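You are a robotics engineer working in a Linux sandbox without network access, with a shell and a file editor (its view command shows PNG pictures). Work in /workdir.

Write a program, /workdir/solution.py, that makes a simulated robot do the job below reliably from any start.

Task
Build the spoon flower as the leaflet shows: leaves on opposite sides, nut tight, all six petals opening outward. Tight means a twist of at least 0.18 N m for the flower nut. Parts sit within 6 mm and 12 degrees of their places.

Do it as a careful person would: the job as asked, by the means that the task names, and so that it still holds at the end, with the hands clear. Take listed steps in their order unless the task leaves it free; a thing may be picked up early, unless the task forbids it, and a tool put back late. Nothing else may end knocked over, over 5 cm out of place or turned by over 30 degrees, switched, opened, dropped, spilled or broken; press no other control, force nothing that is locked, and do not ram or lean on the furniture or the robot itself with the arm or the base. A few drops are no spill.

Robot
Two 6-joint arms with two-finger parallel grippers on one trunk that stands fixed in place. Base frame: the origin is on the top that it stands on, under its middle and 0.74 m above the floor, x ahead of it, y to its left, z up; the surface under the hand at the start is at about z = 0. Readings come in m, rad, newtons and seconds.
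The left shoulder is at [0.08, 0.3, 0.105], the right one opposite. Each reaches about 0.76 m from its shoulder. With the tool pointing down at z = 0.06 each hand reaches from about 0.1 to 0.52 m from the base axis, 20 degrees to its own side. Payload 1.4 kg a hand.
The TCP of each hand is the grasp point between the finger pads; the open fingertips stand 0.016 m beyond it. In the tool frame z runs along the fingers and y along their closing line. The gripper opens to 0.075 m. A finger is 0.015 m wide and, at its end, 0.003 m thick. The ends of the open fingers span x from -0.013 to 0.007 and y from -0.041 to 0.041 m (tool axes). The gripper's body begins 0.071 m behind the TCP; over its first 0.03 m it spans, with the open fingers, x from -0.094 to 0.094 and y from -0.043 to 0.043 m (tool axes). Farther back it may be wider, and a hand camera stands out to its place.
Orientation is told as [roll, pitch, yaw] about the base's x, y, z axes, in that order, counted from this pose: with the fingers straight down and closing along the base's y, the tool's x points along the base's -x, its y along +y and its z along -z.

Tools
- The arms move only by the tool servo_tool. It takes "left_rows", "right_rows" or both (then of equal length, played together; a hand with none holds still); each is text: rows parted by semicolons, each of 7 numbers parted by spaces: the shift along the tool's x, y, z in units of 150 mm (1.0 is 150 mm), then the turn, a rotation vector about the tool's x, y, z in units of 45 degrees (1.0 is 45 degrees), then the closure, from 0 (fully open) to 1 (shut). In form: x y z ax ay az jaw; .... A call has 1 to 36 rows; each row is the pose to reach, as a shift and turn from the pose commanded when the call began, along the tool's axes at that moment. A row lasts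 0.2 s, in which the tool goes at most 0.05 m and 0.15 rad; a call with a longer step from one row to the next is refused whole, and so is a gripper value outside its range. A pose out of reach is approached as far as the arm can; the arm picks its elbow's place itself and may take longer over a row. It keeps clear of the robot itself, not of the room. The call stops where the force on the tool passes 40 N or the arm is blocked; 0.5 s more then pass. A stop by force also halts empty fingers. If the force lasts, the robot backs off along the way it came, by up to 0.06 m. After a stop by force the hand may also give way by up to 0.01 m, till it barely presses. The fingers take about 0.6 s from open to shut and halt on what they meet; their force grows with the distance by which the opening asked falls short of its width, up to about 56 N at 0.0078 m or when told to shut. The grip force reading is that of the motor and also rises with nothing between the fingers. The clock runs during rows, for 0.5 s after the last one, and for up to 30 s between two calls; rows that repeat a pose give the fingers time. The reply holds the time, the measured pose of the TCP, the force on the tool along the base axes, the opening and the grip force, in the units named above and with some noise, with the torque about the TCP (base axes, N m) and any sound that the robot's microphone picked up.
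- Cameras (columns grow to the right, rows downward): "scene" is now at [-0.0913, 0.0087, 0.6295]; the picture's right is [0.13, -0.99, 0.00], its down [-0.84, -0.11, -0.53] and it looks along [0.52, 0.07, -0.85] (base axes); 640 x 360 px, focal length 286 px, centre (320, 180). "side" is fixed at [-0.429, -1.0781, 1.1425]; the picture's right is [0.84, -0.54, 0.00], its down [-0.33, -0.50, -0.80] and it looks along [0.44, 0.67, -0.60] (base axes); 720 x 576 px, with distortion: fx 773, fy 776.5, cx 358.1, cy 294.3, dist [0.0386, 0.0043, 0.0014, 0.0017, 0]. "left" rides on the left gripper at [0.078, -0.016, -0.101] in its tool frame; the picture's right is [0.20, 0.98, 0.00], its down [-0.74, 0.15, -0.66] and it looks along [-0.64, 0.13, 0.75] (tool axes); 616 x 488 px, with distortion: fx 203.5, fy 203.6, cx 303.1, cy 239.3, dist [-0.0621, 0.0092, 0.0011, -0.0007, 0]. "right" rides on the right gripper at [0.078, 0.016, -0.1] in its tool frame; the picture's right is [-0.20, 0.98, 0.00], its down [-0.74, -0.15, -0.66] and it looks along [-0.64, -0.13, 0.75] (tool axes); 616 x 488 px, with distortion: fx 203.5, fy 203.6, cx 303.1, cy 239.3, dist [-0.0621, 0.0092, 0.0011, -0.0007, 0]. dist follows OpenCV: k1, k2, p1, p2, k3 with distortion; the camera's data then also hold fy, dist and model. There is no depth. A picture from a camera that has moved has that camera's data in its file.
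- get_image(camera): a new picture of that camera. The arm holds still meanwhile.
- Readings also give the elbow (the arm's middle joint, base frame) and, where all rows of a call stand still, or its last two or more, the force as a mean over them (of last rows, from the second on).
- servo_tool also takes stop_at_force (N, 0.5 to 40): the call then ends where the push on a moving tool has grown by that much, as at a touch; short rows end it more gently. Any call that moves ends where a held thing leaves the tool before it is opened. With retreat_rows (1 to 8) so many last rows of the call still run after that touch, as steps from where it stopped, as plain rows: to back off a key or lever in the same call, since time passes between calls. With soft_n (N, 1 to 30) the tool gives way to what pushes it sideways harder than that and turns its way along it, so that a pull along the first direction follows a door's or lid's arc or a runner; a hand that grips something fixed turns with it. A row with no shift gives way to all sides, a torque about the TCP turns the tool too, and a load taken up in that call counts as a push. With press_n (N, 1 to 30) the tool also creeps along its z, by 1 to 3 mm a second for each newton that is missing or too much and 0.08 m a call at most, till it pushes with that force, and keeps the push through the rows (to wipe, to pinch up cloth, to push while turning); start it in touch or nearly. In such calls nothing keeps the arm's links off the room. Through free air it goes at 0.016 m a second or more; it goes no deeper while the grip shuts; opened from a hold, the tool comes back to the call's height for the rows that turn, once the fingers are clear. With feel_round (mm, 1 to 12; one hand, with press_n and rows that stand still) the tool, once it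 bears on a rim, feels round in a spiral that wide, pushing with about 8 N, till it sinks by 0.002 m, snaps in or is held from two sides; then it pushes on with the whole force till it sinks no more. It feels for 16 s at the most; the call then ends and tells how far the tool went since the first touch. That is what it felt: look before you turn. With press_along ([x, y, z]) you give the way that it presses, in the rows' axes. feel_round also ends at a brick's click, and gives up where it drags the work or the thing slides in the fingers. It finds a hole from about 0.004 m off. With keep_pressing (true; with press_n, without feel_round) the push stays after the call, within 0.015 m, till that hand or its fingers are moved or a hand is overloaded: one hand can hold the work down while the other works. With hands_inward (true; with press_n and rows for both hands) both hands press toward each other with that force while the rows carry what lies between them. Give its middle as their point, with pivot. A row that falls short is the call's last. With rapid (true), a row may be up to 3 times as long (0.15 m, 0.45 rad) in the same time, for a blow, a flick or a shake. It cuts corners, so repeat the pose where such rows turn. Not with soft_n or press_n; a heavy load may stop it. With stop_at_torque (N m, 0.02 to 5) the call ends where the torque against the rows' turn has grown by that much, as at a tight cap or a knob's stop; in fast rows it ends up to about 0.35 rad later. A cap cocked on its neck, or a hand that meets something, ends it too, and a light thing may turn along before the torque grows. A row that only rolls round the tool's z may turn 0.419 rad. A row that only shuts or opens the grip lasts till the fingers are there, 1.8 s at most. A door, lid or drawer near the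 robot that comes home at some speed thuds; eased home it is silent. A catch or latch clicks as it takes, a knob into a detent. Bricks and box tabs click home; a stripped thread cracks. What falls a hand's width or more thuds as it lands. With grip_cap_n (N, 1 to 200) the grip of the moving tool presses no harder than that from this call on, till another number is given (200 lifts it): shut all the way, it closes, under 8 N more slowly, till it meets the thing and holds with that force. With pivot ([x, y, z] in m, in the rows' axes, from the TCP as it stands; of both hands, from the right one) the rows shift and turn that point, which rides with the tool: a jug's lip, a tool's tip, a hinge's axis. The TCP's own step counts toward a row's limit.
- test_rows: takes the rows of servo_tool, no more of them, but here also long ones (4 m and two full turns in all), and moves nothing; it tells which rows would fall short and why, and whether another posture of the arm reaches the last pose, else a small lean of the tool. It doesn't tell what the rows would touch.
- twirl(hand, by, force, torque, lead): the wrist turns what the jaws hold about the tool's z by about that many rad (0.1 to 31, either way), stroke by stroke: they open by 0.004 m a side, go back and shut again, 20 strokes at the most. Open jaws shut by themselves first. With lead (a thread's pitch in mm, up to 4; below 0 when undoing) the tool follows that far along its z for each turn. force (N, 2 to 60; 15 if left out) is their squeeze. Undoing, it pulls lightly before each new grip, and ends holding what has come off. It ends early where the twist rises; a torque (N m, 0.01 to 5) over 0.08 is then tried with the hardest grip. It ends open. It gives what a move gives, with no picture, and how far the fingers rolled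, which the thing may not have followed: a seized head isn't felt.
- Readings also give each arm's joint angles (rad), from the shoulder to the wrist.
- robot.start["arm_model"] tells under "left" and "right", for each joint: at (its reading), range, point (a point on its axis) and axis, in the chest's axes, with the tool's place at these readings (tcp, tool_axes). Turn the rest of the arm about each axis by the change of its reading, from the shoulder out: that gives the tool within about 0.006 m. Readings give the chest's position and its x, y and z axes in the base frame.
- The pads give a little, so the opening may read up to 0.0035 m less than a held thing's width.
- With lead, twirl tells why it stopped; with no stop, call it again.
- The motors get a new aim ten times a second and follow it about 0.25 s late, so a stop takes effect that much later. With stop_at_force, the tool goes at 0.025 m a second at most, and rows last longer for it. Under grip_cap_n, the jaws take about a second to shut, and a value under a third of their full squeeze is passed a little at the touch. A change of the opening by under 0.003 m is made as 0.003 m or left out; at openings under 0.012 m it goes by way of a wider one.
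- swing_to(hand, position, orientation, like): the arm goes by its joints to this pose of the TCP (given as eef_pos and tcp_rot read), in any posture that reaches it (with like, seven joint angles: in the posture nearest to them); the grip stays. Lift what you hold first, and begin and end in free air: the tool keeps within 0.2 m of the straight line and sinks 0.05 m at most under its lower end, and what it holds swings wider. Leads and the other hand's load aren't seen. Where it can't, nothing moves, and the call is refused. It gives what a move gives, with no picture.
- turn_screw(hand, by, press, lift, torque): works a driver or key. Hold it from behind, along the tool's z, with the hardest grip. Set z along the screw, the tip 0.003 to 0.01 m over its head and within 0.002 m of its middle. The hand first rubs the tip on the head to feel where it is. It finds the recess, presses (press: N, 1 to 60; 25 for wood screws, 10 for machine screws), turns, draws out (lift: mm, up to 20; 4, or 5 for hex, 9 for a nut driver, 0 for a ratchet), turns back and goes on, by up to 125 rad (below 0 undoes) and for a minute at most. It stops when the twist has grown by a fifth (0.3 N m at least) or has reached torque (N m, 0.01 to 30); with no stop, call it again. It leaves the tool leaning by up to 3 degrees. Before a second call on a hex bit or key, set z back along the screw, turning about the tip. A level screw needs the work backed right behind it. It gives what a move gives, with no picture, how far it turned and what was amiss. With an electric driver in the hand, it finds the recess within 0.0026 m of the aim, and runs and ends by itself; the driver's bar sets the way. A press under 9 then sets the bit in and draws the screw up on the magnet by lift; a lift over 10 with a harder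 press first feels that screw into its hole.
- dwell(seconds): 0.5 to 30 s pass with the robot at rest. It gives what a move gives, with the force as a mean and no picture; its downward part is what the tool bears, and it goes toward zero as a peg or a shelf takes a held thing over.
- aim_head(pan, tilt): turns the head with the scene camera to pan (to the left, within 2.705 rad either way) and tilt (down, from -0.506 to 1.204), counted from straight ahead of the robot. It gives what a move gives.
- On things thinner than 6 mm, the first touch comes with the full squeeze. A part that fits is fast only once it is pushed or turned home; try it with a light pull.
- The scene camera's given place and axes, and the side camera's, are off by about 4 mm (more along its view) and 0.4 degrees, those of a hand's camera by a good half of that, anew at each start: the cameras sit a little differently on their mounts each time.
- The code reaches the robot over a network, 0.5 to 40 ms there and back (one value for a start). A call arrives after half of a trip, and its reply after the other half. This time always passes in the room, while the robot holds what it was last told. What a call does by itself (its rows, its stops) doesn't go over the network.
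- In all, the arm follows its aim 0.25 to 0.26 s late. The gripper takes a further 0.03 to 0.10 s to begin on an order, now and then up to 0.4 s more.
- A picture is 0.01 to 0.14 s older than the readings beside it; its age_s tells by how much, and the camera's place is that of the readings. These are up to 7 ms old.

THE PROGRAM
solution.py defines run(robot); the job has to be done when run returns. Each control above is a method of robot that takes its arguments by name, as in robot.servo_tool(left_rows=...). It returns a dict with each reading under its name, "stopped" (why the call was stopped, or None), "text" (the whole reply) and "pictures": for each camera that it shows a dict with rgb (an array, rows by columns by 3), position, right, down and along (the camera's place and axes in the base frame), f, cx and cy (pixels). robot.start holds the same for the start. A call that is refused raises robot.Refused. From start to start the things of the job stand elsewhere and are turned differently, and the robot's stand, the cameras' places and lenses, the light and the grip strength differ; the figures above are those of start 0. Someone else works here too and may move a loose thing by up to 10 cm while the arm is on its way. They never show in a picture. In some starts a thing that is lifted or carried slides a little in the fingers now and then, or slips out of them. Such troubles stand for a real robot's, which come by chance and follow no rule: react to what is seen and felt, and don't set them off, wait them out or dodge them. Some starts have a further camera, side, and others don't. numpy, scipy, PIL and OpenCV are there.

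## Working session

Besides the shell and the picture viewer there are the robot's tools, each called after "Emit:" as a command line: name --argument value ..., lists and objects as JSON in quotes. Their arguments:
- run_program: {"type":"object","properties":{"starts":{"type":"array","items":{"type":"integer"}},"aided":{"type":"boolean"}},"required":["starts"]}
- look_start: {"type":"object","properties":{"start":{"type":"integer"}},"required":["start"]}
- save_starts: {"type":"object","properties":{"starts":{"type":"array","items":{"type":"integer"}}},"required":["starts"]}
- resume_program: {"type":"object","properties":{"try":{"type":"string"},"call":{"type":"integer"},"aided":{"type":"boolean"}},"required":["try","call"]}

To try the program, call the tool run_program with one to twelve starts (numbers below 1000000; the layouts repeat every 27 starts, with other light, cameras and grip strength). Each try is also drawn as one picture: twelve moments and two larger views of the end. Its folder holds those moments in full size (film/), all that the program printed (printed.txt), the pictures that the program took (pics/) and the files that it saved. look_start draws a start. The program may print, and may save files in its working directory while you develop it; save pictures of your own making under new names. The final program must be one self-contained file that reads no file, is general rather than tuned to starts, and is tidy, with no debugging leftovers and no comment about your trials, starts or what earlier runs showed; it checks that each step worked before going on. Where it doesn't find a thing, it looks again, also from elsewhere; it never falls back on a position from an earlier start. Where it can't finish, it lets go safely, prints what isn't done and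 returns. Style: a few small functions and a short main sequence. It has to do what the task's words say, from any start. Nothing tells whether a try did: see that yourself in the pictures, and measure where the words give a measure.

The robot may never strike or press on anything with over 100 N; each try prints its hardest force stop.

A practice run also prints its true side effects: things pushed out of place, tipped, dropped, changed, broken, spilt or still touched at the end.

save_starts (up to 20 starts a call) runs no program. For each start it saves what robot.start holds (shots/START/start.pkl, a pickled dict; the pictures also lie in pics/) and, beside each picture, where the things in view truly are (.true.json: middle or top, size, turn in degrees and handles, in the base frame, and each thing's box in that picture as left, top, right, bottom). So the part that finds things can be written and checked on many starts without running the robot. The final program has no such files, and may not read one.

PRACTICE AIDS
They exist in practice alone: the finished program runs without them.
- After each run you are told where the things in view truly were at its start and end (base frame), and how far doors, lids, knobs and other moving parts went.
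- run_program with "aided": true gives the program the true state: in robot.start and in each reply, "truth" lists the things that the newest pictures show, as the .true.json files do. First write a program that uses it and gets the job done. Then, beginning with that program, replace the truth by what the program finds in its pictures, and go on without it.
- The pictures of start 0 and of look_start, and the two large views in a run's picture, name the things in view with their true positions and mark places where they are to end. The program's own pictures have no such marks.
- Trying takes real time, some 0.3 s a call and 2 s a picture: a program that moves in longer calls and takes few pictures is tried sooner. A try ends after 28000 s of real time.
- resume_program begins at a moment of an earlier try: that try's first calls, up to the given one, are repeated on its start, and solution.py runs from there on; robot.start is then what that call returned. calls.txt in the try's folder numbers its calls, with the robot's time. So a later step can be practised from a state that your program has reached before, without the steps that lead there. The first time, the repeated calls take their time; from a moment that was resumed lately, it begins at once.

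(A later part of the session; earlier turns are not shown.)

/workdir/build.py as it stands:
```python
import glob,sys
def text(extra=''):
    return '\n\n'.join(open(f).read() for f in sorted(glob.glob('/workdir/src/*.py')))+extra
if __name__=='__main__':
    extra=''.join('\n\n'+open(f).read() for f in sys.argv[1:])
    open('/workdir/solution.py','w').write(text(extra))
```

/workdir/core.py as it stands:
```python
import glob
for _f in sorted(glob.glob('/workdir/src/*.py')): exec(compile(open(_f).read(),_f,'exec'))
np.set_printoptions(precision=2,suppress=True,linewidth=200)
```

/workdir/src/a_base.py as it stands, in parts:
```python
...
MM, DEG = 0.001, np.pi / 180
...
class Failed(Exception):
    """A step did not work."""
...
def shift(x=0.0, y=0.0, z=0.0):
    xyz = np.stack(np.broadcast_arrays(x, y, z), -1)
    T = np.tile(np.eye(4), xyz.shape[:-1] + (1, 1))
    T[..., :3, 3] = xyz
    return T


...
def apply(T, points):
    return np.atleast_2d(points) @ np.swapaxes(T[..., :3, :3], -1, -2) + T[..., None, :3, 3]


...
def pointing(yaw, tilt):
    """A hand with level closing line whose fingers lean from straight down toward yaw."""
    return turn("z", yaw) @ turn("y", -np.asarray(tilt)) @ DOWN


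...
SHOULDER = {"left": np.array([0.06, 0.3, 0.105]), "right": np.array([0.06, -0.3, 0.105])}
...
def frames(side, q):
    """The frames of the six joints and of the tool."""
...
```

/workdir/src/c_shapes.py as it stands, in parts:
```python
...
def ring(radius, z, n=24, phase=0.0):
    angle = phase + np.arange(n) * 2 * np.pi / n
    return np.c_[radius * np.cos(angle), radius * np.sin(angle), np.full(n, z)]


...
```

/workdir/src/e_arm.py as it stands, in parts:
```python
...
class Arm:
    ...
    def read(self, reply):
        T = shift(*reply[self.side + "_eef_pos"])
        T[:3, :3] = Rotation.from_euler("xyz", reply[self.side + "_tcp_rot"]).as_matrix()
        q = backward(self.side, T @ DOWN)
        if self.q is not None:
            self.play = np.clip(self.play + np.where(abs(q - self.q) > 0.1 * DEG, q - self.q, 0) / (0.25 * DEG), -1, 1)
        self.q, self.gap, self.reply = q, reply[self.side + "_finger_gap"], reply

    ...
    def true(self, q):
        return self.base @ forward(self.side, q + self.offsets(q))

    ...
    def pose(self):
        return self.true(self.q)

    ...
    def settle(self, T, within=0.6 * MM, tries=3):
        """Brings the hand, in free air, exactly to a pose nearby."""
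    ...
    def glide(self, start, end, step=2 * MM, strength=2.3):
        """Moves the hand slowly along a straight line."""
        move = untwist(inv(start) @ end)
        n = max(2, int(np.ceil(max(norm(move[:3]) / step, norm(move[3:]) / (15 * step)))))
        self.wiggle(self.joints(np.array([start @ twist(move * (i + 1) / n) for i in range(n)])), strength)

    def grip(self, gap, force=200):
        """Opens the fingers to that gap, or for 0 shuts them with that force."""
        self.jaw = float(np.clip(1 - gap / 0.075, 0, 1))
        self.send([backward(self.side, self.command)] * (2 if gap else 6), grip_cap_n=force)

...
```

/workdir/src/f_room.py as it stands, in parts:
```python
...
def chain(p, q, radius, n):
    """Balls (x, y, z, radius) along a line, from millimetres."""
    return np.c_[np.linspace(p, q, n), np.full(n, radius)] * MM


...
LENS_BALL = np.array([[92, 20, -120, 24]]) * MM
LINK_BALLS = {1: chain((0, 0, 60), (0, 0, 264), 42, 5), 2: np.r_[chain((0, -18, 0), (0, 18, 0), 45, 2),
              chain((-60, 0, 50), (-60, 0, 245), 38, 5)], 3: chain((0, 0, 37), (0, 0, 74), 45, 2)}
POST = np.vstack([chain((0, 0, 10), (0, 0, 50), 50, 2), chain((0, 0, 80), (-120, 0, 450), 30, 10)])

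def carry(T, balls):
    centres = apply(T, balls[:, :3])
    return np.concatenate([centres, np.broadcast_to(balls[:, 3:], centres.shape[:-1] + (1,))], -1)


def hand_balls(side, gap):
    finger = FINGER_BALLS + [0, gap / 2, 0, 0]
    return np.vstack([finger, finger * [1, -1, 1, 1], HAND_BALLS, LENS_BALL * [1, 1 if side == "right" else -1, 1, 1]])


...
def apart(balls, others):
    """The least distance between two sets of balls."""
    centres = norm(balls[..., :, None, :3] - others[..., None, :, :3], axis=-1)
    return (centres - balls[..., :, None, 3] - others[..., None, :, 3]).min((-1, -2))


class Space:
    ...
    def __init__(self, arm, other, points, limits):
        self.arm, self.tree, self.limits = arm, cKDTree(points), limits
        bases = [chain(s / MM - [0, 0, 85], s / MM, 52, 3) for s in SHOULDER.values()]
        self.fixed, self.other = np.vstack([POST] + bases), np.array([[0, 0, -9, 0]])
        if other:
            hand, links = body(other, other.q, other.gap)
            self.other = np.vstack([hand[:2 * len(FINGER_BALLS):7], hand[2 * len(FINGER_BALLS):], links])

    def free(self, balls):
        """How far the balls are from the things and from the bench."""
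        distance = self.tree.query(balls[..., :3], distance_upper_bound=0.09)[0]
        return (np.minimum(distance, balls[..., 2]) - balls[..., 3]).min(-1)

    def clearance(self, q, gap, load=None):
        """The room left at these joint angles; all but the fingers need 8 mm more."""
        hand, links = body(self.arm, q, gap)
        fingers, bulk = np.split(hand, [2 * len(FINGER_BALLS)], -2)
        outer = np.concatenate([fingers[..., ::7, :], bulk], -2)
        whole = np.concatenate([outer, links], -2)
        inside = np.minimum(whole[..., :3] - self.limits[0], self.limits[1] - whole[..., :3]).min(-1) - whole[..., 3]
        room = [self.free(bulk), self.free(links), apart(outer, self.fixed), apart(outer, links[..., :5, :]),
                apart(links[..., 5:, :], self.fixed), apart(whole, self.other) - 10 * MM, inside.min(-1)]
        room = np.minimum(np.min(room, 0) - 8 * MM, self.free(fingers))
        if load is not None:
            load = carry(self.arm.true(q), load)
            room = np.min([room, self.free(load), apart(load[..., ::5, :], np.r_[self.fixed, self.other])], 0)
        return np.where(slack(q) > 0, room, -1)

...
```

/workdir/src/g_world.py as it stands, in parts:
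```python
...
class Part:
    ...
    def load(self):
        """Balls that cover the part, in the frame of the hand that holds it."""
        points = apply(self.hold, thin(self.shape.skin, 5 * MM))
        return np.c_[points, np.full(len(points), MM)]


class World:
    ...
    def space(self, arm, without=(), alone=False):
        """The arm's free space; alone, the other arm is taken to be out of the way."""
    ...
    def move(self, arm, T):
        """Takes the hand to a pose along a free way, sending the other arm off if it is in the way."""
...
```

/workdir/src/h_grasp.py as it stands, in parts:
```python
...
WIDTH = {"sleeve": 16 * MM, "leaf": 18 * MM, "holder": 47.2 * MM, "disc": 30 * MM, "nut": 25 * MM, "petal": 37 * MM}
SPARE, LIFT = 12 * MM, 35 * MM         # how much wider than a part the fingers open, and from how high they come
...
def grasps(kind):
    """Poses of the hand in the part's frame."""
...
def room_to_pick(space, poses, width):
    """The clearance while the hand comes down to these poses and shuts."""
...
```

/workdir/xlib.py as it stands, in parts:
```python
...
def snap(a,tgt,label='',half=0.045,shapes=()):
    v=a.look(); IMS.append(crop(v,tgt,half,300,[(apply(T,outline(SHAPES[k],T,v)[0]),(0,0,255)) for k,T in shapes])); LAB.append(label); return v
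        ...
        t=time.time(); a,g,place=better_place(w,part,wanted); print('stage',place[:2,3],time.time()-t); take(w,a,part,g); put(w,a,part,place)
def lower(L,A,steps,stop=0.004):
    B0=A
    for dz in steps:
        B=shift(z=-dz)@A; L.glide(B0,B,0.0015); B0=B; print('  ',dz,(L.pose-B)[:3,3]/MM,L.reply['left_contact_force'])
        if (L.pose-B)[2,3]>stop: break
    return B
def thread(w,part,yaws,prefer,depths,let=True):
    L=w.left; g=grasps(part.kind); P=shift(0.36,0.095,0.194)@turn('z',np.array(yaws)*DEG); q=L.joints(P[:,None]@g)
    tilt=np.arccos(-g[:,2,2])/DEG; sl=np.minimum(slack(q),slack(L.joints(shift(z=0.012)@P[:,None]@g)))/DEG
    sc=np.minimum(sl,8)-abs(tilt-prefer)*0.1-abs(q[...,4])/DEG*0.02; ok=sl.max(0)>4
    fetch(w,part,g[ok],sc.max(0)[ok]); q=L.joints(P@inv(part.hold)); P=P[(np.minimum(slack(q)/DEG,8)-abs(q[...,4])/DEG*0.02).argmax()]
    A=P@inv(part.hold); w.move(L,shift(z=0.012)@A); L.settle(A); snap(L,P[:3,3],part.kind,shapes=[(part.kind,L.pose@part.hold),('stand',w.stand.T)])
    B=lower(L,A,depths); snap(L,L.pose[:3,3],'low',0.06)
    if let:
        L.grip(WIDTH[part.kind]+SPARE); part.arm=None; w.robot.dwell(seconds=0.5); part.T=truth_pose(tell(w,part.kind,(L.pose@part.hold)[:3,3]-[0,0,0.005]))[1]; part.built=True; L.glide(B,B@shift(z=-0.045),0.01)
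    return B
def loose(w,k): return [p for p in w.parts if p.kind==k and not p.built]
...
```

```bash
cd /workdir; ls shots/25 shots/25/pics; cat truth.py viz.py mont.py; python3 truth.py 25; ls runs | tail -8; cat t7.py
```

```text
shots/25:
pics
start.pkl

shots/25/pics:
000_left.json
000_left.png
000_left.true.json
000_right.json
000_right.png
000_right.true.json
000_scene.json
000_scene.png
000_scene.true.json
000_side.json
000_side.png
000_side.true.json
import json,glob,sys
def things(s):
    T={}
    for f in sorted(glob.glob(f'/workdir/shots/{s}/pics/*.true.json')):
        for t in json.load(open(f))['things']:
            T[(t['name'],tuple(t['centre']))]=t
    return sorted(T.values(),key=lambda t:t['name'])
if __name__=='__main__':
  for s in sys.argv[1:]:
    print('--',s)
    for t in things(s):
        print('  %-13s'%t['name'],t['centre'],'yaw',t['yaw'],'tilt',t['tilt'],{k:v for k,v in t.items() if k not in('name','centre','yaw','tilt','box','size','foot_top_z')} or '')
from core import *
from mont import mont
def crop(v,tgt,half=0.04,size=380,marks=(),gamma=0.8):
    """upright virtual view centred on tgt; marks: list of (points3d,colour)"""
    tgt=np.array(tgt,float); z=unit(tgt-v.eye); dist=norm(tgt-v.eye); x=unit(np.cross(z,[0,0,1.])); y=np.cross(z,x)
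    u=(np.arange(size)-size/2+.5)/(size/2)*half; U,W=np.meshgrid(u,u)
    px=v.project(tgt+U[...,None]*x+W[...,None]*y).astype(np.float32)
    im=cv2.remap(np.ascontiguousarray(v.rgb[:,:,::-1]),px[...,0],px[...,1],cv2.INTER_CUBIC); im=(255*(im/255.)**gamma).astype(np.uint8)
    for P,c in marks:
        d=np.atleast_2d(P)-v.eye; s=dist/(d@z); a=((d@x)*s/half*size/2+size/2-.5); b=((d@y)*s/half*size/2+size/2-.5)
        for i,j in zip(a,b):
            if abs(i)<1e4 and abs(j)<1e4: cv2.circle(im,(int(i*16),int(j*16)),14,c,-1,cv2.LINE_AA,4)
    return im
def over(v,shape,T,half=0.04,size=380,tgt=None,screens=()):
    tgt=apply(T,shape.points.mean(0))[0] if tgt is None else tgt
    return crop(v,tgt,half,size,[(apply(T,outline(shape,T,v,screens)[0]),(0,0,255))])
import sys,cv2,numpy as np
def mont(files,cols,out,scale=1.0,labels=None):
    ims=[]
    for i,f in enumerate(files):
        im=cv2.imread(f) if isinstance(f,str) else f
        if scale!=1: im=cv2.resize(im,None,fx=scale,fy=scale,interpolation=cv2.INTER_CUBIC if scale>1 else cv2.INTER_AREA)
        im=im.copy()
        if labels: cv2.putText(im,str(labels[i]),(5,18),0,0.55,(0,255,255),1,cv2.LINE_AA)
        ims.append(im)
    h=max(i.shape[0] for i in ims); w=max(i.shape[1] for i in ims)
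    rows=(len(ims)+cols-1)//cols
    M=np.zeros((rows*h,cols*w,3),np.uint8)
    for k,i in enumerate(ims): M[k//cols*h:k//cols*h+i.shape[0],k%cols*w:k%cols*w+i.shape[1]]=i
    cv2.imwrite(out,M)
if __name__=='__main__':
    import os
    mont(sys.argv[4:],int(sys.argv[2]),sys.argv[1],float(sys.argv[3]),[os.path.basename(f) for f in sys.argv[4:]])
-- 25
  centre disc   [0.519, -0.215, 0.004] yaw -156.0 tilt 0 
  flower nut    [0.462, 0.095, 0.013] yaw -166.0 tilt 0 
  petal board   [0.37, 0.28, 0.012] yaw -90.0 tilt 0 
  petal holder  [0.315, -0.252, 0.009] yaw -32.0 tilt 0 
  spool nut     [0.38, -0.4, 0.098] yaw -90.0 tilt 0 
  spoon leaf    [0.197, 0.145, 0.012] yaw 96.0 tilt 20 
  spoon leaf    [0.434, -0.151, 0.022] yaw 9.0 tilt 20 
  spoon petal   [0.496, 0.159, 0.003] yaw -26.0 tilt 58 
  spoon petal   [0.246, 0.361, 0.007] yaw 100.0 tilt 67 
  spoon petal   [0.519, 0.287, 0.004] yaw 118.0 tilt 60 
  spoon petal   [0.389, 0.23, 0.011] yaw 91.0 tilt 48 
  spoon petal   [0.431, 0.383, 0.003] yaw 166.0 tilt 58 
  spoon petal   [0.452, 0.284, 0.013] yaw -15.0 tilt 58 
  stem sleeve   [0.086, 0.112, 0.018] yaw 22.0 tilt 0 
  stem sleeve   [0.141, 0.072, 0.018] yaw -142.0 tilt 0 
  stem sleeve   [0.304, -0.023, 0.028] yaw 31.0 tilt 0 
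013_start25
014_start25
015_start25
016_start25
017_start25
018_start25
019_start25
020_start25
from core import *
import pickle,re
o=pickle.load(open('selfcol.pkl','rb'))
rows=[]
def feat(q):
    F=frames('left',q); H=carry(F[-1],hand_balls('left',0.04)); n=2*len(FINGER_BALLS)
    parts={'fin':H[:n],'palm':H[n:n+12],'wrist':H[n+12:n+14],'stick':H[n+14:n+18],'cam':H[-1:],'l3':carry(F[3],LINK_BALLS[3])}
    s=SHOULDER['left']/MM; oth={'base':chain(s-[0,0,85],s,52,3),'upper':carry(F[1],LINK_BALLS[1]),'post':POST}
    d={a+'-'+b:apart(x,y)/MM for a,x in parts.items() for b,y in oth.items()}
    k=sorted(d,key=d.get)[:3]; return d[k[0]],[(a,round(d[a])) for a in k],(q/DEG).round(),(F[-1][:3,3]/MM).round()
for Q,t in o:
    m=re.search(r'\(row (\d+): the arm would meet',t)
    if m: rows.append((True,*feat(Q[int(m.group(1))-1])))
    elif 'every' in t: rows.append((False,*feat(Q[-1])))
B=sorted([r for r in rows if r[0]],key=lambda r:-r[1]); print(len(B),len(rows)); [print(*r[2:]) for r in B[:10]+B[10::12]]
print('OK with least room'); [print(*r[2:]) for r in sorted([r for r in rows if not r[0]],key=lambda r:r[1])[:8]]
```

View /workdir/start0/pics/000_scene.png

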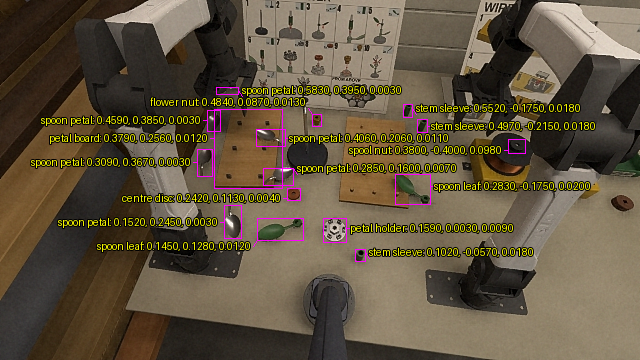

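View /workdir/start0/pics/000_side.png

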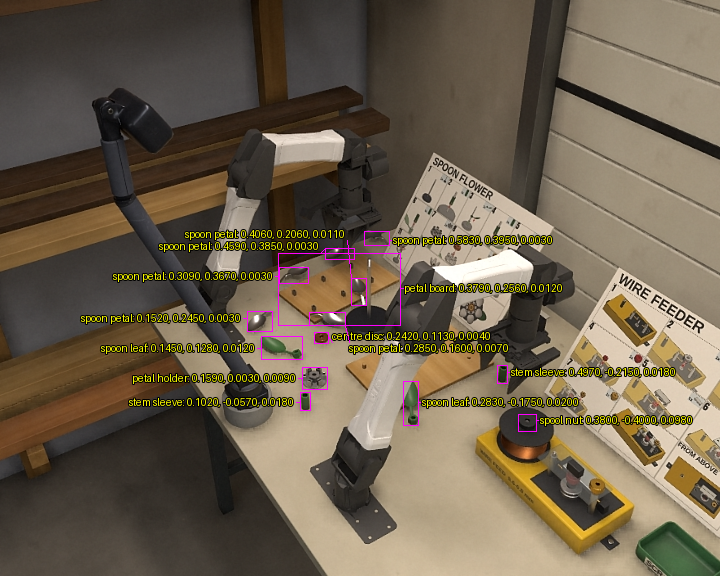

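```bash
cd /workdir; python3 t7.py; python3 -c "
import pickle
o=pickle.load(open('selfcol.pkl','rb')); print(len(o)); print(o[0][0].shape); print(o[0][1]); print([t for q,t in o if 'would meet' in t][0])"
```

```text
129 298
[('palm-base', 57), ('fin-base', 58), ('palm-upper', 64)] [ 81. -27. 138.  67.   3.  75.] [ 49. 449.  65.]
[('palm-base', 54), ('fin-base', 58), ('palm-upper', 64)] [ 73. -27. 141.  66.  -0.  80.] [ 61. 451.  56.]
[('palm-base', 52), ('fin-base', 56), ('palm-upper', 64)] [ 81. -28. 141.  67.  -9. -95.] [ 99. 447.  53.]
[('palm-base', 51), ('fin-base', 59), ('cam-post', 63)] [-72. -26. 143.  61.  -0. -80.] [ 66. 147.  43.]
[('palm-base', 47), ('fin-base', 52), ('palm-upper', 61)] [-64. -30. 142.  64.  -6. -77.] [ 99. 159.  54.]
[('cam-post', 45), ('palm-base', 48), ('fin-base', 52)] [-67. -28. 142.  66. -13. -96.] [112. 163.  47.]
[('cam-base', 44), ('palm-base', 53), ('l3-upper', 66)] [ 95. -31. 149.  55.  59.  83.] [167. 456.  73.]
[('palm-base', 41), ('fin-base', 41), ('palm-upper', 52)] [ 81. -33. 141.  70.  -0.  95.] [ 37. 443.  67.]
[('palm-base', 38), ('fin-base', 40), ('palm-upper', 48)] [ 89. -29. 142.  69.   8. -67.] [125. 415.  65.]
[('palm-base', 38), ('fin-base', 38), ('palm-upper', 50)] [ 25. -34. 141.  71.  25.  86.] [191. 326.  68.]
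[('cam-base', 34), ('cam-upper', 35), ('palm-base', 40)] [ 58. -26. 144.  61.   0.  48.] [ 99. 422.  38.]
[('fin-base', 30), ('palm-base', 35), ('palm-upper', 41)] [ 53. -37. 139.  77. -11. -87.] [138. 386.  79.]
[('fin-base', 25), ('cam-upper', 27), ('palm-base', 36)] [-53. -35. 139.  73.   2.  44.] [143. 231.  80.]
[('cam-base', 15), ('stick-base', 22), ('l3-base', 31)] [-63. -67. 165.  15.  -7.  -2.] [181. 103.  99.]
[('cam-base', -2), ('stick-base', 0), ('stick-upper', 30)] [ -6. -63. 148.  49. -33. -28.] [224. 355. 121.]
[('cam-base', -5), ('cam-upper', 20), ('stick-base', 35)] [-16. -51. 139.  59.  47.  45.] [173. 162. 148.]
[('cam-upper', -7), ('cam-base', 3), ('stick-upper', 33)] [ 44. -38. 137.  62.   9.  26.] [173. 399.  93.]
[('fin-post', -11), ('palm-post', -10), ('wrist-post', 21)] [-95.  -0. 105.  65.   2.  13.] [ 40.  28. 121.]
[('cam-upper', -14), ('cam-base', 10), ('stick-upper', 27)] [ 39. -42. 134.  67.   8.  21.] [171. 380. 111.]
[('cam-upper', -18), ('stick-upper', 23), ('cam-base', 34)] [ 17. -23. 134.  75.  -2.  17.] [150. 348.  81.]
OK with least room
[('stick-base', -11), ('cam-base', -4), ('l3-base', 4)] [ 28. -69. 169.  33. -30. -24.] [175. 436.  34.]
[('cam-upper', -10), ('fin-base', 26), ('stick-upper', 29)] [ 18. -35. 136.  76.   2.  25.] [147. 343.  92.]
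[('cam-upper', -5), ('stick-upper', -2), ('fin-base', 6)] [-53. -62. 143.  75.  -9. -19.] [115. 244.  90.]
[('cam-base', -4), ('stick-base', 31), ('cam-upper', 32)] [-20. -28. 147.  35.   8.  16.] [252. 220.  37.]
[('cam-base', -2), ('cam-upper', 2), ('stick-upper', 28)] [-55. -45. 138.  51.   0.   1.] [165. 146. 121.]
[('cam-upper', -2), ('cam-base', 11), ('stick-upper', 14)] [-71. -12. 139.  59.   1.  -9.] [ 93. 174.  28.]
[('cam-base', 0), ('cam-upper', 32), ('stick-base', 38)] [ 31. -53. 143.  44.  39.  31.] [262. 320. 147.]
[('cam-base', 0), ('cam-upper', 14), ('stick-base', 39)] [ 96. -25. 143.  51.   6.  31.] [ 39. 460.  35.]
300
(36, 6)
every row is in reach
left hand would fall short: row 32, 33, 34, 35, 36 (row 32: the arm would meet the robot's body; short by 0.007 m and 0.017 rad; no clear posture reaches the last pose from here)
```

```bash
cd /workdir; cat > t8.py <<'E'
from core import *
import pickle,re
o=pickle.load(open('selfcol.pkl','rb'))
B=[];K=[]
for Q,t in o:
    m=re.search(r'\(row (\d+): the arm would meet',t)
    if m: k=int(m.group(1))-1; B.append(Q[k]); K+=list(Q[:max(k-1,0):3])+([Q[k-2]] if k>1 else [])
    elif 'every' in t: K+=list(Q[::3])+[Q[-1]]
B=np.array(B);K=np.array(K); print(B.shape,K.shape)
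s=SHOULDER['left']/MM
def cl(q,extra,base):
    F=frames('left',q); H=carry(F[-1],np.vstack([hand_balls('left',0.04),extra]))
    fixed=np.vstack([POST,base])
    return np.min([apart(H,fixed),apart(H,carry(F[1],LINK_BALLS[1])),apart(carry(F[3],LINK_BALLS[3]),fixed)],0)/MM
best=[]
for br in (52,60,70):
  for bz in (0,20):
    base=chain(s-[0,0,85],s+[0,0,bz],br,3)
    for x in (-20,-44):
      for y in (40,55,70):
        for z in (-60,-90):
          for r in (30,45):
            ex=np.array([[x,y,z,r],[x,-y,z,r]])*MM; b=cl(B,ex,base); k=cl(K,ex,base); th=b.max()
            best.append(((k<th).mean().round(3),br,bz,x,y,z,r,th.round()))
for b in sorted(best)[:12]: print(*b)
E
python3 t8.py
```

```text
(129, 6) (3450, 6)
0.148 70 0 -20 40 -90 45 11.0
0.152 70 0 -20 55 -90 30 13.0
0.162 60 0 -20 40 -90 45 21.0
0.163 70 0 -20 70 -90 30 11.0
0.166 60 0 -20 55 -90 30 23.0
0.177 70 0 -20 55 -90 45 11.0
0.179 60 0 -20 70 -90 30 21.0
0.179 70 20 -20 55 -90 30 11.0
0.18 70 0 -20 40 -90 30 21.0
0.181 70 0 -44 40 -90 45 18.0
0.183 70 0 -20 70 -60 30 12.0
0.184 52 0 -20 40 -90 45 29.0
```

```bash
cd /workdir; python3 - <<'E'
import re
s=open('src/f_room.py').read()
s=s.replace('''3: chain((0, 0, 37), (0, 0, 74), 45, 2)}''','''
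              3: np.r_[chain((0, 0, 37), (0, 0, 74), 45, 2), chain((-40, 0, 74), (-70, 0, 74), 31, 2)]}
GUARD = chain((-20, -40, -90), (-20, 40, -90), 45, 2)   # the hand as the robot's own guard against collisions sees it''').replace('38, 5)], \n','38, 5)],\n')
s=s.replace('s / MM, 52, 3) for s','s / MM, 73, 3) for s')
s=s.replace('''        room = [self.free(bulk), self.free(links), apart(outer, self.fixed), apart(outer, links[..., :5, :]),
''','''        guard = np.concatenate([outer, carry(self.arm.true(q), GUARD)], -2)
        room = [self.free(bulk), self.free(links), apart(guard, self.fixed), apart(guard, links[..., :5, :]),
''')
open('src/f_room.py','w').write(s)
E
sed -n 20,28p src/f_room.py
cat > x1.py <<'E'
def main(w,L,R):
    thread(w,loose(w,'leaf')[0],[150],25,(0.01,0.02,0.03,0.07))
    thread(w,loose(w,'sleeve')[0],np.arange(0,360,10),45,(0.01,0.02,0.03,0.04))
    thread(w,loose(w,'holder')[0],np.arange(30,360,60),25,(0.01,0.02,0.025,0.03,0.035))
E
python3 build.py xlib.py x1.py; timeout 300 python3 mock.py 25 | tail -30; grep -n "" runs/017_start25/calls.txt | sed -n 100,112p | cut -c1-150
```

```text
LINK_BALLS = {1: chain((0, 0, 60), (0, 0, 264), 42, 5), 2: np.r_[chain((0, -18, 0), (0, 18, 0), 45, 2),
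              chain((-60, 0, 50), (-60, 0, 245), 38, 5)],
              3: np.r_[chain((0, 0, 37), (0, 0, 74), 45, 2), chain((-40, 0, 74), (-70, 0, 74), 31, 2)]}
GUARD = chain((-20, -40, -90), (-20, 40, -90), 45, 2)   # the hand as the robot's own guard against collisions sees it
POST = np.vstack([chain((0, 0, 10), (0, 0, 50), 50, 2), chain((0, 0, 80), (-120, 0, 450), 30, 10)])


def carry(T, balls):
    centres = apply(T, balls[:, :3])
15 parts
 take left leaf gap 0.016 miss [ 0.03 -0.01  0.01] tilt 25
  in hand [-0.15 -0.77 -0.99 -0.05 -0.71  1.32] 0.17
   0.01 [-0.04  0.02  0.  ] [0, 0, 0]
   0.02 [-0.04  0.02 -0.  ] [0, 0, 0]
   0.03 [-0.04  0.02 -0.  ] [0, 0, 0]
   0.07 [-0.04  0.02 -0.02] [0, 0, 0]
 leaf [0.197, 0.145, 0.012] 96.0 20
 take left sleeve gap 0.016 miss [ 0.16  0.14 -0.26] tilt 45
  in hand [-0.11 -0.47 -1.   -1.55 -0.69  0.02] 0.15
   0.01 [-0.03  0.02 -0.02] [0, 0, 0]
   0.02 [-0.03  0.02 -0.02] [0, 0, 0]
   0.03 [-0.03  0.02 -0.02] [0, 0, 0]
   0.04 [-0.03  0.02 -0.03] [0, 0, 0]
 sleeve [0.304, -0.023, 0.028] 31.0 0
 take left holder gap 0.016 miss [0.21 0.01 0.04] tilt 40
  in hand [-0.12  0.54  0.1   0.81 -1.33  2.04] 0.13
   0.01 [-0.03  0.03 -0.01] [0, 0, 0]
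   0.02 [-0.03  0.03 -0.01] [0, 0, 0]
   0.025 [-0.03  0.03 -0.02] [0, 0, 0]
   0.03 [-0.03  0.03 -0.02] [0, 0, 0]
   0.035 [-0.03  0.03 -0.02] [0, 0, 0]
 holder [0.315, -0.252, 0.009] -32.0 0
calls 57 sim 131.40000000000006 real 5.195741653442383
100:100 204.7 s servo_tool
101:101 206.5 s servo_tool
102:102 209.4 s servo_tool
103:103 212.3 s servo_tool
104:104 215.3 s servo_tool
105:105 217.9 s servo_tool
106:106 218.7 s swing_to
```

Emit:
resume_program --try "017_start25" --call 106 --aided true

```text
start 25: the program ran to its end; ended at 368 s after 72 calls; force stops 0; side effects: none; picture: runs/021_start25/film.png
truly, at the start (base frame, m): stem sleeve middle [0.086, 0.112, 0.018], turned 22.0 degrees; stem sleeve middle [0.141, 0.072, 0.018], turned -142.0 degrees; stem sleeve middle [0.304, -0.023, 0.028], turned 31.0 degrees; spoon leaf middle [0.197, 0.145, 0.012], turned 96.0 degrees; spoon leaf middle [0.434, -0.151, 0.022], turned 9.0 degrees; petal holder middle [0.315, -0.252, 0.009], turned -32.0 degrees; centre disc middle [0.519, -0.215, 0.004], turned -156.0 degrees; spoon petal middle [0.496, 0.159, 0.003], turned -26.0 degrees; spoon petal middle [0.246, 0.361, 0.007], turned 100.0 degrees; spoon petal middle [0.519, 0.287, 0.004], turned 118.0 degrees; spoon petal middle [0.389, 0.23, 0.011], turned 91.0 degrees; spoon petal middle [0.431, 0.383, 0.003], turned 166.0 degrees; spoon petal middle [0.452, 0.284, 0.013], turned -15.0 degrees; flower nut middle [0.462, 0.095, 0.013], turned -166.0 degrees; spool nut middle [0.38, -0.4, 0.098], turned -90.0 degrees; petal board middle [0.37, 0.28, 0.012], turned -90.0 degrees
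truly, at the end (base frame, m): stem sleeve middle [0.36, 0.095, 0.122], turned 148.0 degrees; stem sleeve middle [0.36, 0.095, 0.086], turned -80.0 degrees; stem sleeve middle [0.36, 0.095, 0.038], turned 59.0 degrees; spoon leaf middle [0.304, 0.06, 0.02], turned 86.0 degrees; spoon leaf middle [0.394, 0.076, 0.079], turned -30.0 degrees; petal holder middle [0.36, 0.095, 0.149], turned -30.0 degrees; centre disc middle [0.519, -0.215, 0.004], turned -156.0 degrees; spoon petal middle [0.496, 0.159, 0.003], turned -26.0 degrees; spoon petal middle [0.246, 0.361, 0.007], turned 100.0 degrees; spoon petal middle [0.519, 0.287, 0.004], turned 118.0 degrees; spoon petal middle [0.389, 0.23, 0.011], turned 91.0 degrees; spoon petal middle [0.431, 0.383, 0.003], turned 166.0 degrees; spoon petal middle [0.452, 0.284, 0.013], turned -15.0 degrees; flower nut middle [0.462, 0.095, 0.013], turned -166.0 degrees; flower stand middle [0.36, 0.095, 0.095], turned -90.0 degrees; spool nut middle [0.38, -0.4, 0.098], turned -90.0 degrees
14 parts
 take left leaf gap 0.0172 miss [-1.13  2.32 -1.13] tilt 25
  in hand [ 0.14  0.17  0.05  2.25 -0.68 -1.53] 0.33
   0.01 [-0.43 -0.12  5.27] [1.5, -0.3, 2.5]
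 leaf [0.394, 0.075, 0.077] -30.0 3
 take left sleeve gap 0.0152 miss [-0.53 -0.18 -0.15] tilt 45
  in hand [-2.22 -1.03  1.13 -0.95  5.03  0.32] 0.56
   0.01 [ 0.15  0.37 -0.08] [2.2, -0.9, 3.6]
   0.02 [ 0.14  0.23 -1.  ] [2.2, -0.6, 0.7]
   0.03 [ 0.42  0.17 -0.72] [2.5, -0.9, 1.1]
   0.04 [-0.03  0.31  3.14] [0.2, 0.0, 0.2]
 sleeve [0.36, 0.095, 0.122] 147.0 1
 take left holder gap 0.0479 miss [-5.72 -0.14 -4.83] tilt 40
  in hand [-1.67  0.9   0.32 -0.68 -0.5  -0.17] 0.37
   0.01 [-0.77  0.99 -2.76] [0.2, -1.0, -2.4]
   0.02 [-0.43  1.26 -1.93] [0.3, -0.9, -1.4]
   0.025 [-0.57  0.79 -0.45] [2.8, -1.0, 0.1]
   0.03 [-0.58  0.74 -1.24] [2.3, -0.3, -0.3]
   0.035 [-0.93  0.46 -1.95] [-0.1, 0.3, -1.8]
 holder [0.36, 0.095, 0.149] -30.0 1
```

View /workdir/v/a.png

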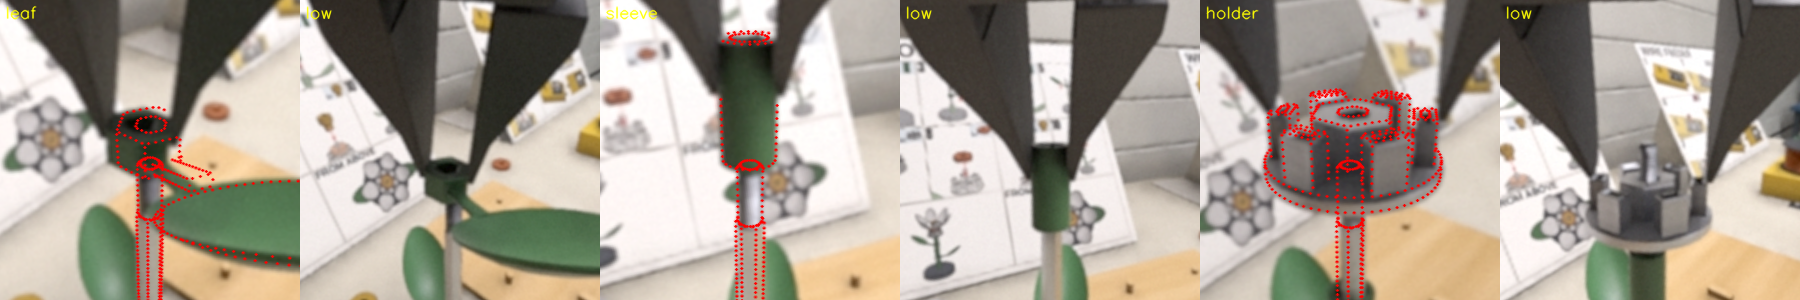

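View /workdir/runs/021_start25/film.png

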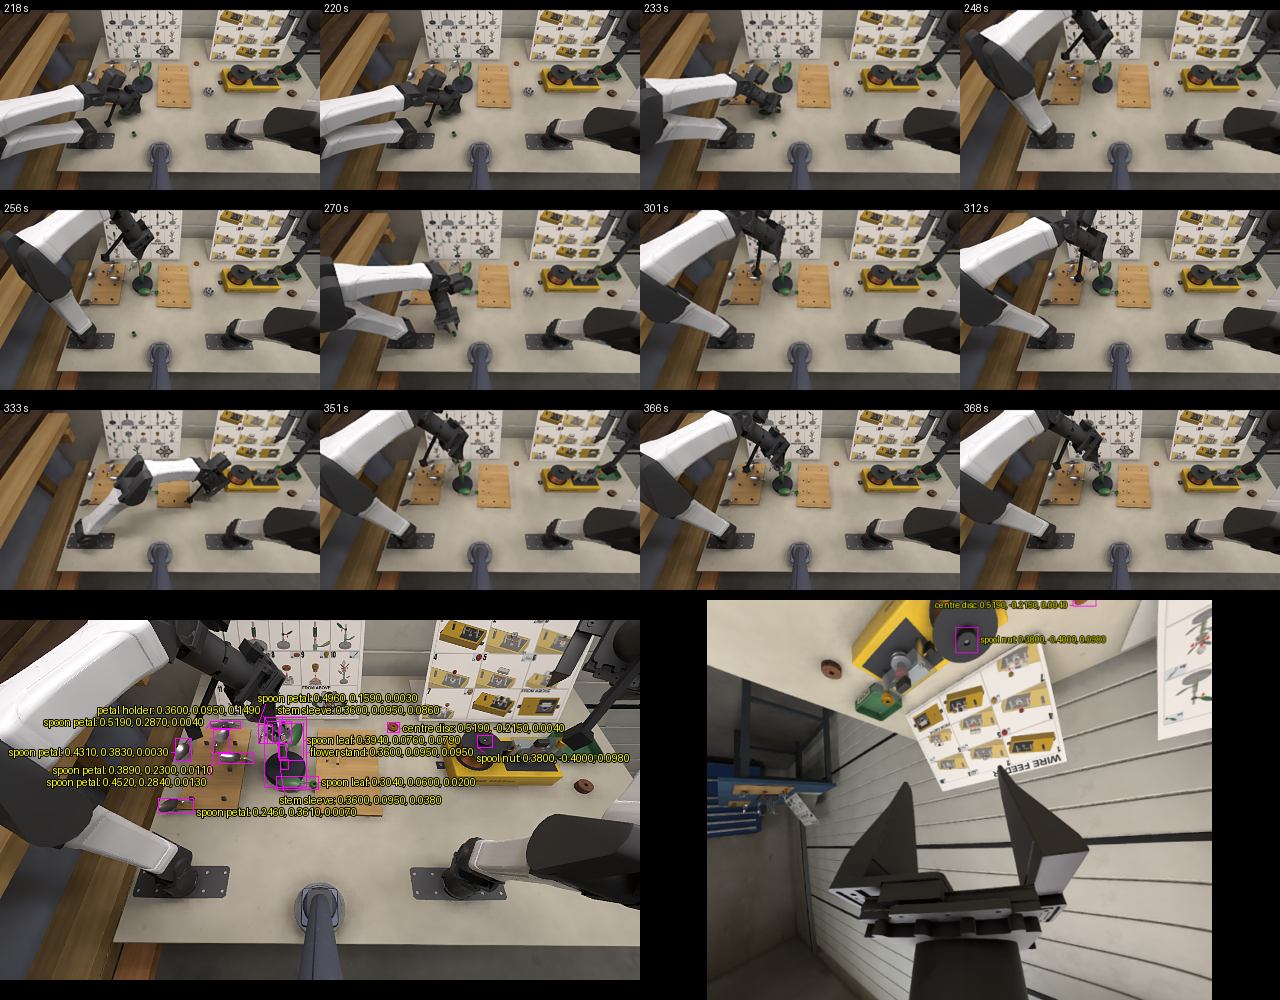

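```bash
cd /workdir; python3 - <<'E'
s=open('xlib.py').read()
s=s.replace('''    B=lower(L,A,depths); snap''','''    A=peck(L,A,depths[0]); B=lower(L,A,depths[1:],z0=depths[0]); snap''')
s=s.replace('''def lower(L,A,steps,stop=0.004):
    B0=A
''','''PECKS=[(0,0)]+[p[:2] for p in ring(1.7,0,6)]+[p[:2] for p in ring(3.2,0,12)]
def peck(L,A,depth,pecks=PECKS):
    for p in pecks:
        top=shift(*np.array(p)*MM)@A; L.settle(top,tries=1); z=L.pose[2,3]; low=shift(z=-depth)@top; L.glide(top,low,0.0015); lag=depth-(z-L.pose[2,3]); print('   peck',np.round(p,1),'lag',round(lag/MM,1),(L.pose-low)[:2,3]/MM)
        if lag<2.5*MM: top[:2,3]=L.pose[:2,3]; return top
        L.glide(low,top,0.004)
    raise Failed('peck')
def lower(L,A,steps,stop=0.004,z0=0):
    B=B0=shift(z=-z0)@A
''')
open('xlib.py','w').write(s)
E
cat > x1.py <<'E'
def main(w,L,R):
    thread(w,loose(w,'leaf')[0],[150],25,(0.012,0.02,0.03,0.07))
    thread(w,loose(w,'sleeve')[0],np.arange(0,360,10),45,(0.012,0.03))
    thread(w,loose(w,'holder')[0],np.arange(30,360,60),25,(0.012,0.025,0.035))
    thread(w,loose(w,'disc')[0],np.arange(0,360,10),25,(0.012,0.018))
E
python3 build.py xlib.py x1.py; timeout 300 python3 mock.py 25 | tail -8
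```

```text
 take right disc gap 0.016 miss [ 0.02 -0.04  0.  ] tilt 40
  in hand [-0.53 -0.05 -0.23 -0.52  0.36 -0.01] 0.12
 take left disc gap 0.016 miss [-0.01  0.05  0.02] tilt 25
  in hand [ 0.33 -0.01 -0.35 -0.23  0.34 -0.04] 0.18
   peck [0 0] lag -0.0 [-0.03  0.03]
   0.018 [-0.03  0.03 -0.  ] [0, 0, 0]
 disc [0.519, -0.215, 0.004] -156.0 0
calls 91 sim 213.10000000000008 real 9.04305386543274
```

Emit:
resume_program --try "017_start25" --call 106 --aided true

```text
start 25: the program crashed; ended at 362 s after 64 calls; force stops 0; side effects: none; picture: runs/022_start25/film.png
truly, at the start (base frame, m): stem sleeve middle [0.086, 0.112, 0.018], turned 22.0 degrees; stem sleeve middle [0.141, 0.072, 0.018], turned -142.0 degrees; stem sleeve middle [0.304, -0.023, 0.028], turned 31.0 degrees; spoon leaf middle [0.197, 0.145, 0.012], turned 96.0 degrees; spoon leaf middle [0.434, -0.151, 0.022], turned 9.0 degrees; petal holder middle [0.315, -0.252, 0.009], turned -32.0 degrees; centre disc middle [0.519, -0.215, 0.004], turned -156.0 degrees; spoon petal middle [0.496, 0.159, 0.003], turned -26.0 degrees; spoon petal middle [0.246, 0.361, 0.007], turned 100.0 degrees; spoon petal middle [0.519, 0.287, 0.004], turned 118.0 degrees; spoon petal middle [0.389, 0.23, 0.011], turned 91.0 degrees; spoon petal middle [0.431, 0.383, 0.003], turned 166.0 degrees; spoon petal middle [0.452, 0.284, 0.013], turned -15.0 degrees; flower nut middle [0.462, 0.095, 0.013], turned -166.0 degrees; spool nut middle [0.38, -0.4, 0.098], turned -90.0 degrees; petal board middle [0.37, 0.28, 0.012], turned -90.0 degrees
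truly, at the end (base frame, m): stem sleeve middle [0.359, 0.095, 0.135], turned 149.0 degrees; stem sleeve middle [0.36, 0.095, 0.086], turned -79.0 degrees; stem sleeve middle [0.36, 0.095, 0.038], turned 59.0 degrees; spoon leaf middle [0.326, 0.115, 0.126], turned 150.0 degrees; spoon leaf middle [0.394, 0.075, 0.079], turned -30.0 degrees; petal holder middle [0.315, -0.248, 0.009], turned -32.0 degrees; centre disc middle [0.519, -0.215, 0.004], turned -156.0 degrees; spoon petal middle [0.496, 0.159, 0.003], turned -26.0 degrees; spoon petal middle [0.246, 0.361, 0.007], turned 100.0 degrees; spoon petal middle [0.519, 0.287, 0.004], turned 118.0 degrees; spoon petal middle [0.389, 0.23, 0.011], turned 91.0 degrees; spoon petal middle [0.431, 0.383, 0.003], turned 166.0 degrees; spoon petal middle [0.452, 0.284, 0.013], turned -15.0 degrees; flower nut middle [0.462, 0.095, 0.013], turned -166.0 degrees; wire spool middle [0.38, -0.4, 0.068], turned -90.0 degrees; spool nut middle [0.38, -0.4, 0.098], turned -90.0 degrees
6  0.6   1.18] 0.43
   peck [0 0] lag 1.3 [-0.55  0.33]
   0.02 [-0.02  0.18 -0.21] [1.5, -1.0, -0.1]
   0.03 [ 0.17  0.5  -0.63] [2.3, -1.4, 1.8]
   0.07 [0.16 0.38 0.34] [3.3, -1.6, 2.0]
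 leaf [0.326, 0.115, 0.125] 150.0 3
 take left sleeve gap 0.0152 miss [-1.72  1.79 -2.46] tilt 45
  in hand [-1.7  -3.49  1.13 -2.83  3.59  0.14] 0.6
   peck [0 0] lag 2.1 [-0.15  0.05]
   0.03 [0.67 0.62 0.37] [1.6, -0.9, 1.5]
 sleeve [0.359, 0.095, 0.135] 149.0 0
 take left holder gap 0.0475 miss [-6.98 -1.31 -5.7 ] tilt 40
Traceback (most recent call last):
  File "solution.py", line 889, in run
    try: main(w,w.left,w.right)
         ~~~~^^^^^^^^^^^^^^^^^^
  File "solution.py", line 897, in main
    thread(w,loose(w,'holder')[0],np.arange(30,360,60),25,(0.012,0.025,0.035))
    ~~~~~~^^^^^^^^^^^^^^^^^^^^^^^^^^^^^^^^^^^^^^^^^^^^^^^^^^^^^^^^^^^^^^^^^^^^
  File "solution.py", line 880, in thread
    fetch(w,part,g[ok],sc.max(0)[ok]); q=L.joints(P@inv(part.hold)); P=P[(np.minimum(slack(q)/DEG,8)-abs(q[...,4])/DEG*0.02).argmax()]
    ~~~~~^^^^^^^^^^^^^^^^^^^^^^^^^^^^
  File "solution.py", line 861, in fetch
    if room.max()>0.5*MM: return take(w,w.left,part,wanted[(np.minimum(room,4*MM)/MM+merit-99*(room<0.5*MM)).argmax()])
                                 ~~~~^^^^^^^^^^^^^^^^^^^^^^^^^^^^^^^^^^^^^^^^^^^^^^^^^^^^^^^^^^^^^^^^^^^^^^^^^^^^^^^^^^
  File "solution.py", line 854, in take
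    part.arm,part.hold=a,inv(a.pose)@part.T; a.glide(G,shift(z=0.04)@G,0.008)
                                             ~~~~~~~^^^^^^^^^^^^^^^^^^^^^^^^^
  File "solution.py", line 565, in glide
    self.wiggle(self.joints(np.array([start @ twist(move * (i + 1) / n) for i in range(n)])), strength)
    ~~~~~~~~~~~^^^^^^^^^^^^^^^^^^^^^^^^^^^^^^^^^^^^^^^^^^^^^^^^^^^^^^^^^^^^^^^^^^^^^^^^^^^^^^^^^^^^^^^^
  File "solution.py", line 550, in wiggle
    self.send(path - self.bias + np.outer(sizes * (-1) ** np.arange(len(sizes)), WIGGLE), rapid=True)
    ~~~~~~~~~^^^^^^^^^^^^^^^^^^^^^^^^^^^^^^^^^^^^^^^^^^^^^^^^^^^^^^^^^^^^^^^^^^^^^^^^^^^^^^^^^^^^^^^^
  File "solution.py", line 530, in send
    raise Failed(f"the {self.side} arm stopped: {reason}")
<run_path>.Failed: the left arm stopped: stopped in row 5 (left hand): the held thing left the tool; the commanded pose is now the measured one
```

```bash
cd /workdir; tail -22 runs/022_start25/calls.txt | cut -c1-100 | tr '\n' ';'
cat > x1.py <<'E'
def main(w,L,R):
    part=loose(w,'holder')[0]; g=grasps('holder'); room=room_to_pick(w.space(L,[part],True),part.T@g,WIDTH['holder']); tilt=np.arccos(-g[:,2,2])/DEG
    print([(round(t),round(r/MM,1)) for t,r in zip(tilt,room) if r>-0.1])
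    g=g[(room>0.0005)&(abs(tilt-40)<1)][0]; G=part.T@g; U=shift(z=LIFT)@G; L.grip(WIDTH['holder']+SPARE); w.move(L,U); L.settle(U); print(L.q/DEG,L.bias/DEG,(L.pose-U)[:3,3]/MM)
    B=lower(L,U,np.arange(1,8)*0.005,0.02); print(apply(L.pose,LENS_BALL[:,:3]*[1,-1,1]))
    snap(L,part.middle,'',0.06); C=apply(L.pose,[0.04,0,-0.06])[0]
    w.move(R,shift(*C)@shift(0.06,-0.12,0.1)@pointing(110*DEG,50*DEG)); R.grip(0.002); snap(R,C,'',0.12)
E
python3 build.py xlib.py x1.py; timeout 300 python3 mock.py 25 | tail -8
```

```text
149 314.3 s servo_tool;150 317.2 s servo_tool;151 320.1 s servo_tool;152 323.1 s servo_tool;153 323.1 s get_image;154 326.1 s servo_tool;155 329.4 s servo_tool;156 333.3 s servo_tool;157 333.4 s get_image;158 334.5 s servo_tool;159 335.5 s dwell;160 335.6 s get_image;161 338.1 s servo_tool;162 339.3 s servo_tool;163 342.7 s servo_tool;164 345.6 s servo_tool;165 348.5 s servo_tool;166 351.5 s servo_tool;167 356.6 s servo_tool;168 358.9 s servo_tool;169 361.1 s servo_tool;170 361.8 s swing_to;   0.005 [-0.02  0.05 -0.04] [0, 0, 0]
   0.01 [-0.02  0.05 -0.04] [0, 0, 0]
   0.015 [-0.02  0.05 -0.04] [0, 0, 0]
   0.02 [-0.02  0.05 -0.04] [0, 0, 0]
   0.025 [-0.02  0.05 -0.05] [0, 0, 0]
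   0.03 [-0.02  0.04  0.03] [0, 0, 0]
   0.035 [-0.02  0.04  0.05] [0, 0, 0]
[[ 0.23 -0.13  0.06]]Traceback (most recent call last):
  File "/workdir/mock.py", line 34, in <module>
    m=Mock(int(sys.argv[1])); t=time.time(); runpy.run_path('/workdir/solution.py')['run'](m); print('calls',m.calls,'sim',m.t,'real',time.time()-t)
                                             ~~~~~~~~~~~~~~~~~~~~~~~~~~~~~~~~~~~~~~~~~~~~~^^^
  File "/workdir/solution.py", line 889, in run
    try: main(w,w.left,w.right)
         ~~~~^^^^^^^^^^^^^^^^^^
  File "/workdir/solution.py", line 900, in main
    w.move(R,shift(*C)@shift(0.06,-0.12,0.1)@pointing(110*DEG,50*DEG)); R.grip(0.002); snap(R,C,'',0.12)
    ~~~~~~^^^^^^^^^^^^^^^^^^^^^^^^^^^^^^^^^^^^^^^^^^^^^^^^^^^^^^^^^^^^
  File "/workdir/solution.py", line 729, in move
    raise Failed(f"the {arm.side} arm has no room where it is to go")
<run_path>.Failed: the right arm has no room where it is to go
```

```bash
cd /workdir; python3 - <<'E'
s=open('x1.py').read()
s=s[:s.index('    w.move(R,')]+"    w.move(R,shift(0.47,-0.32,0.2)@pointing(60*DEG,20*DEG)); R.grip(0.002); snap(R,C,'',0.12)\n"
open('x1.py','w').write(s)
E
python3 build.py xlib.py x1.py; timeout 300 python3 mock.py 25 | tail -2
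```

```text
   0.035 [-0.02  0.04  0.05] [0, 0, 0]
[[ 0.23 -0.13  0.06]]Traceback (most recent call last):
  File "/workdir/mock.py", line 34, in <module>
    m=Mock(int(sys.argv[1])); t=time.time(); runpy.run_path('/workdir/solution.py')['run'](m); print('calls',m.calls,'sim',m.t,'real',time.time()-t)
                                             ~~~~~~~~~~~~~~~~~~~~~~~~~~~~~~~~~~~~~~~~~~~~~^^^
  File "/workdir/solution.py", line 889, in run
    try: main(w,w.left,w.right)
         ~~~~^^^^^^^^^^^^^^^^^^
  File "/workdir/solution.py", line 900, in main
    w.move(R,shift(0.47,-0.32,0.2)@pointing(60*DEG,20*DEG)); R.grip(0.002); snap(R,C,'',0.12)
    ~~~~~~^^^^^^^^^^^^^^^^^^^^^^^^^^^^^^^^^^^^^^^^^^^^^^^^^
  File "/workdir/solution.py", line 729, in move
    raise Failed(f"the {arm.side} arm has no room where it is to go")
<run_path>.Failed: the right arm has no room where it is to go
```

Emit:
resume_program --try "022_start25" --call 161 --aided true

```text
start 25: the program crashed; ended at 369 s after 16 calls; force stops 0; side effects: none; picture: runs/023_start25/film.png
truly, at the start (base frame, m): stem sleeve middle [0.086, 0.112, 0.018], turned 22.0 degrees; stem sleeve middle [0.141, 0.072, 0.018], turned -142.0 degrees; stem sleeve middle [0.304, -0.023, 0.028], turned 31.0 degrees; spoon leaf middle [0.197, 0.145, 0.012], turned 96.0 degrees; spoon leaf middle [0.434, -0.151, 0.022], turned 9.0 degrees; petal holder middle [0.315, -0.252, 0.009], turned -32.0 degrees; centre disc middle [0.519, -0.215, 0.004], turned -156.0 degrees; spoon petal middle [0.496, 0.159, 0.003], turned -26.0 degrees; spoon petal middle [0.246, 0.361, 0.007], turned 100.0 degrees; spoon petal middle [0.519, 0.287, 0.004], turned 118.0 degrees; spoon petal middle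 [0.389, 0.23, 0.011], turned 91.0 degrees; spoon petal middle [0.431, 0.383, 0.003], turned 166.0 degrees; spoon petal middle [0.452, 0.284, 0.013], turned -15.0 degrees; flower nut middle [0.462, 0.095, 0.013], turned -166.0 degrees; spool nut middle [0.38, -0.4, 0.098], turned -90.0 degrees; petal board middle [0.37, 0.28, 0.012], turned -90.0 degrees
truly, at the end (base frame, m): stem sleeve middle [0.359, 0.095, 0.135], turned 149.0 degrees; stem sleeve middle [0.36, 0.095, 0.086], turned -79.0 degrees; stem sleeve middle [0.36, 0.095, 0.038], turned 59.0 degrees; spoon leaf middle [0.326, 0.115, 0.126], turned 150.0 degrees; spoon leaf middle [0.394, 0.075, 0.079], turned -30.0 degrees; petal holder middle [0.315, -0.252, 0.009], turned -32.0 degrees; centre disc middle [0.519, -0.215, 0.004], turned -156.0 degrees; spoon petal middle [0.496, 0.159, 0.003], turned -26.0 degrees; spoon petal middle [0.246, 0.361, 0.007], turned 100.0 degrees; spoon petal middle [0.519, 0.287, 0.004], turned 118.0 degrees; spoon petal middle [0.389, 0.23, 0.011], turned 91.0 degrees; spoon petal middle [0.431, 0.383, 0.003], turned 166.0 degrees; spoon petal middle [0.452, 0.284, 0.013], turned -15.0 degrees; wire spool middle [0.38, -0.4, 0.068], turned -90.0 degrees; spool nut middle [0.38, -0.4, 0.098], turned -90.0 degrees; stem parts board middle [0.363, -0.072, 0.011], turned -92.0 degrees
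15 parts
[(40, np.float64(6.7)), (45, np.float64(-0.1))]
[-65.18  51.93  49.49  37.49   0.03  -0.76] [ 0.11 -0.5   0.25  0.16  0.17  0.  ] [0.05 1.19 0.25]
   0.005 [1.06 0.21 4.15] [0.8, -0.8, 0.9]
   0.01 [0.26 0.33 0.85] [0.0, -2.5, 1.4]
   0.015 [-0.39  1.47 -1.9 ] [-1.8, 5.9, -2.0]
   0.02 [ 0.04  0.21 -0.36] [-1.1, 1.4, 0.1]
   0.025 [ 0.06 -0.87  3.3 ] [-0.6, 2.1, 0.1]
   0.03 [ 0.21 -0.61  3.9 ] [-0.8, 2.5, -0.6]
   0.035 [ 0.73 -1.89  6.85] [0.2, 0.4, 0.2]
[[ 0.23 -0.13  0.06]]
Traceback (most recent call last):
  File "solution.py", line 889, in run
    try: main(w,w.left,w.right)
         ~~~~^^^^^^^^^^^^^^^^^^
  File "solution.py", line 900, in main
    w.move(R,shift(0.47,-0.32,0.2)@pointing(60*DEG,20*DEG)); R.grip(0.002); snap(R,C,'',0.12)
    ~~~~~~^^^^^^^^^^^^^^^^^^^^^^^^^^^^^^^^^^^^^^^^^^^^^^^^^
  File "solution.py", line 729, in move
    raise Failed(f"the {arm.side} arm has no room where it is to go")
<run_path>.Failed: the right arm has no room where it is to go
```

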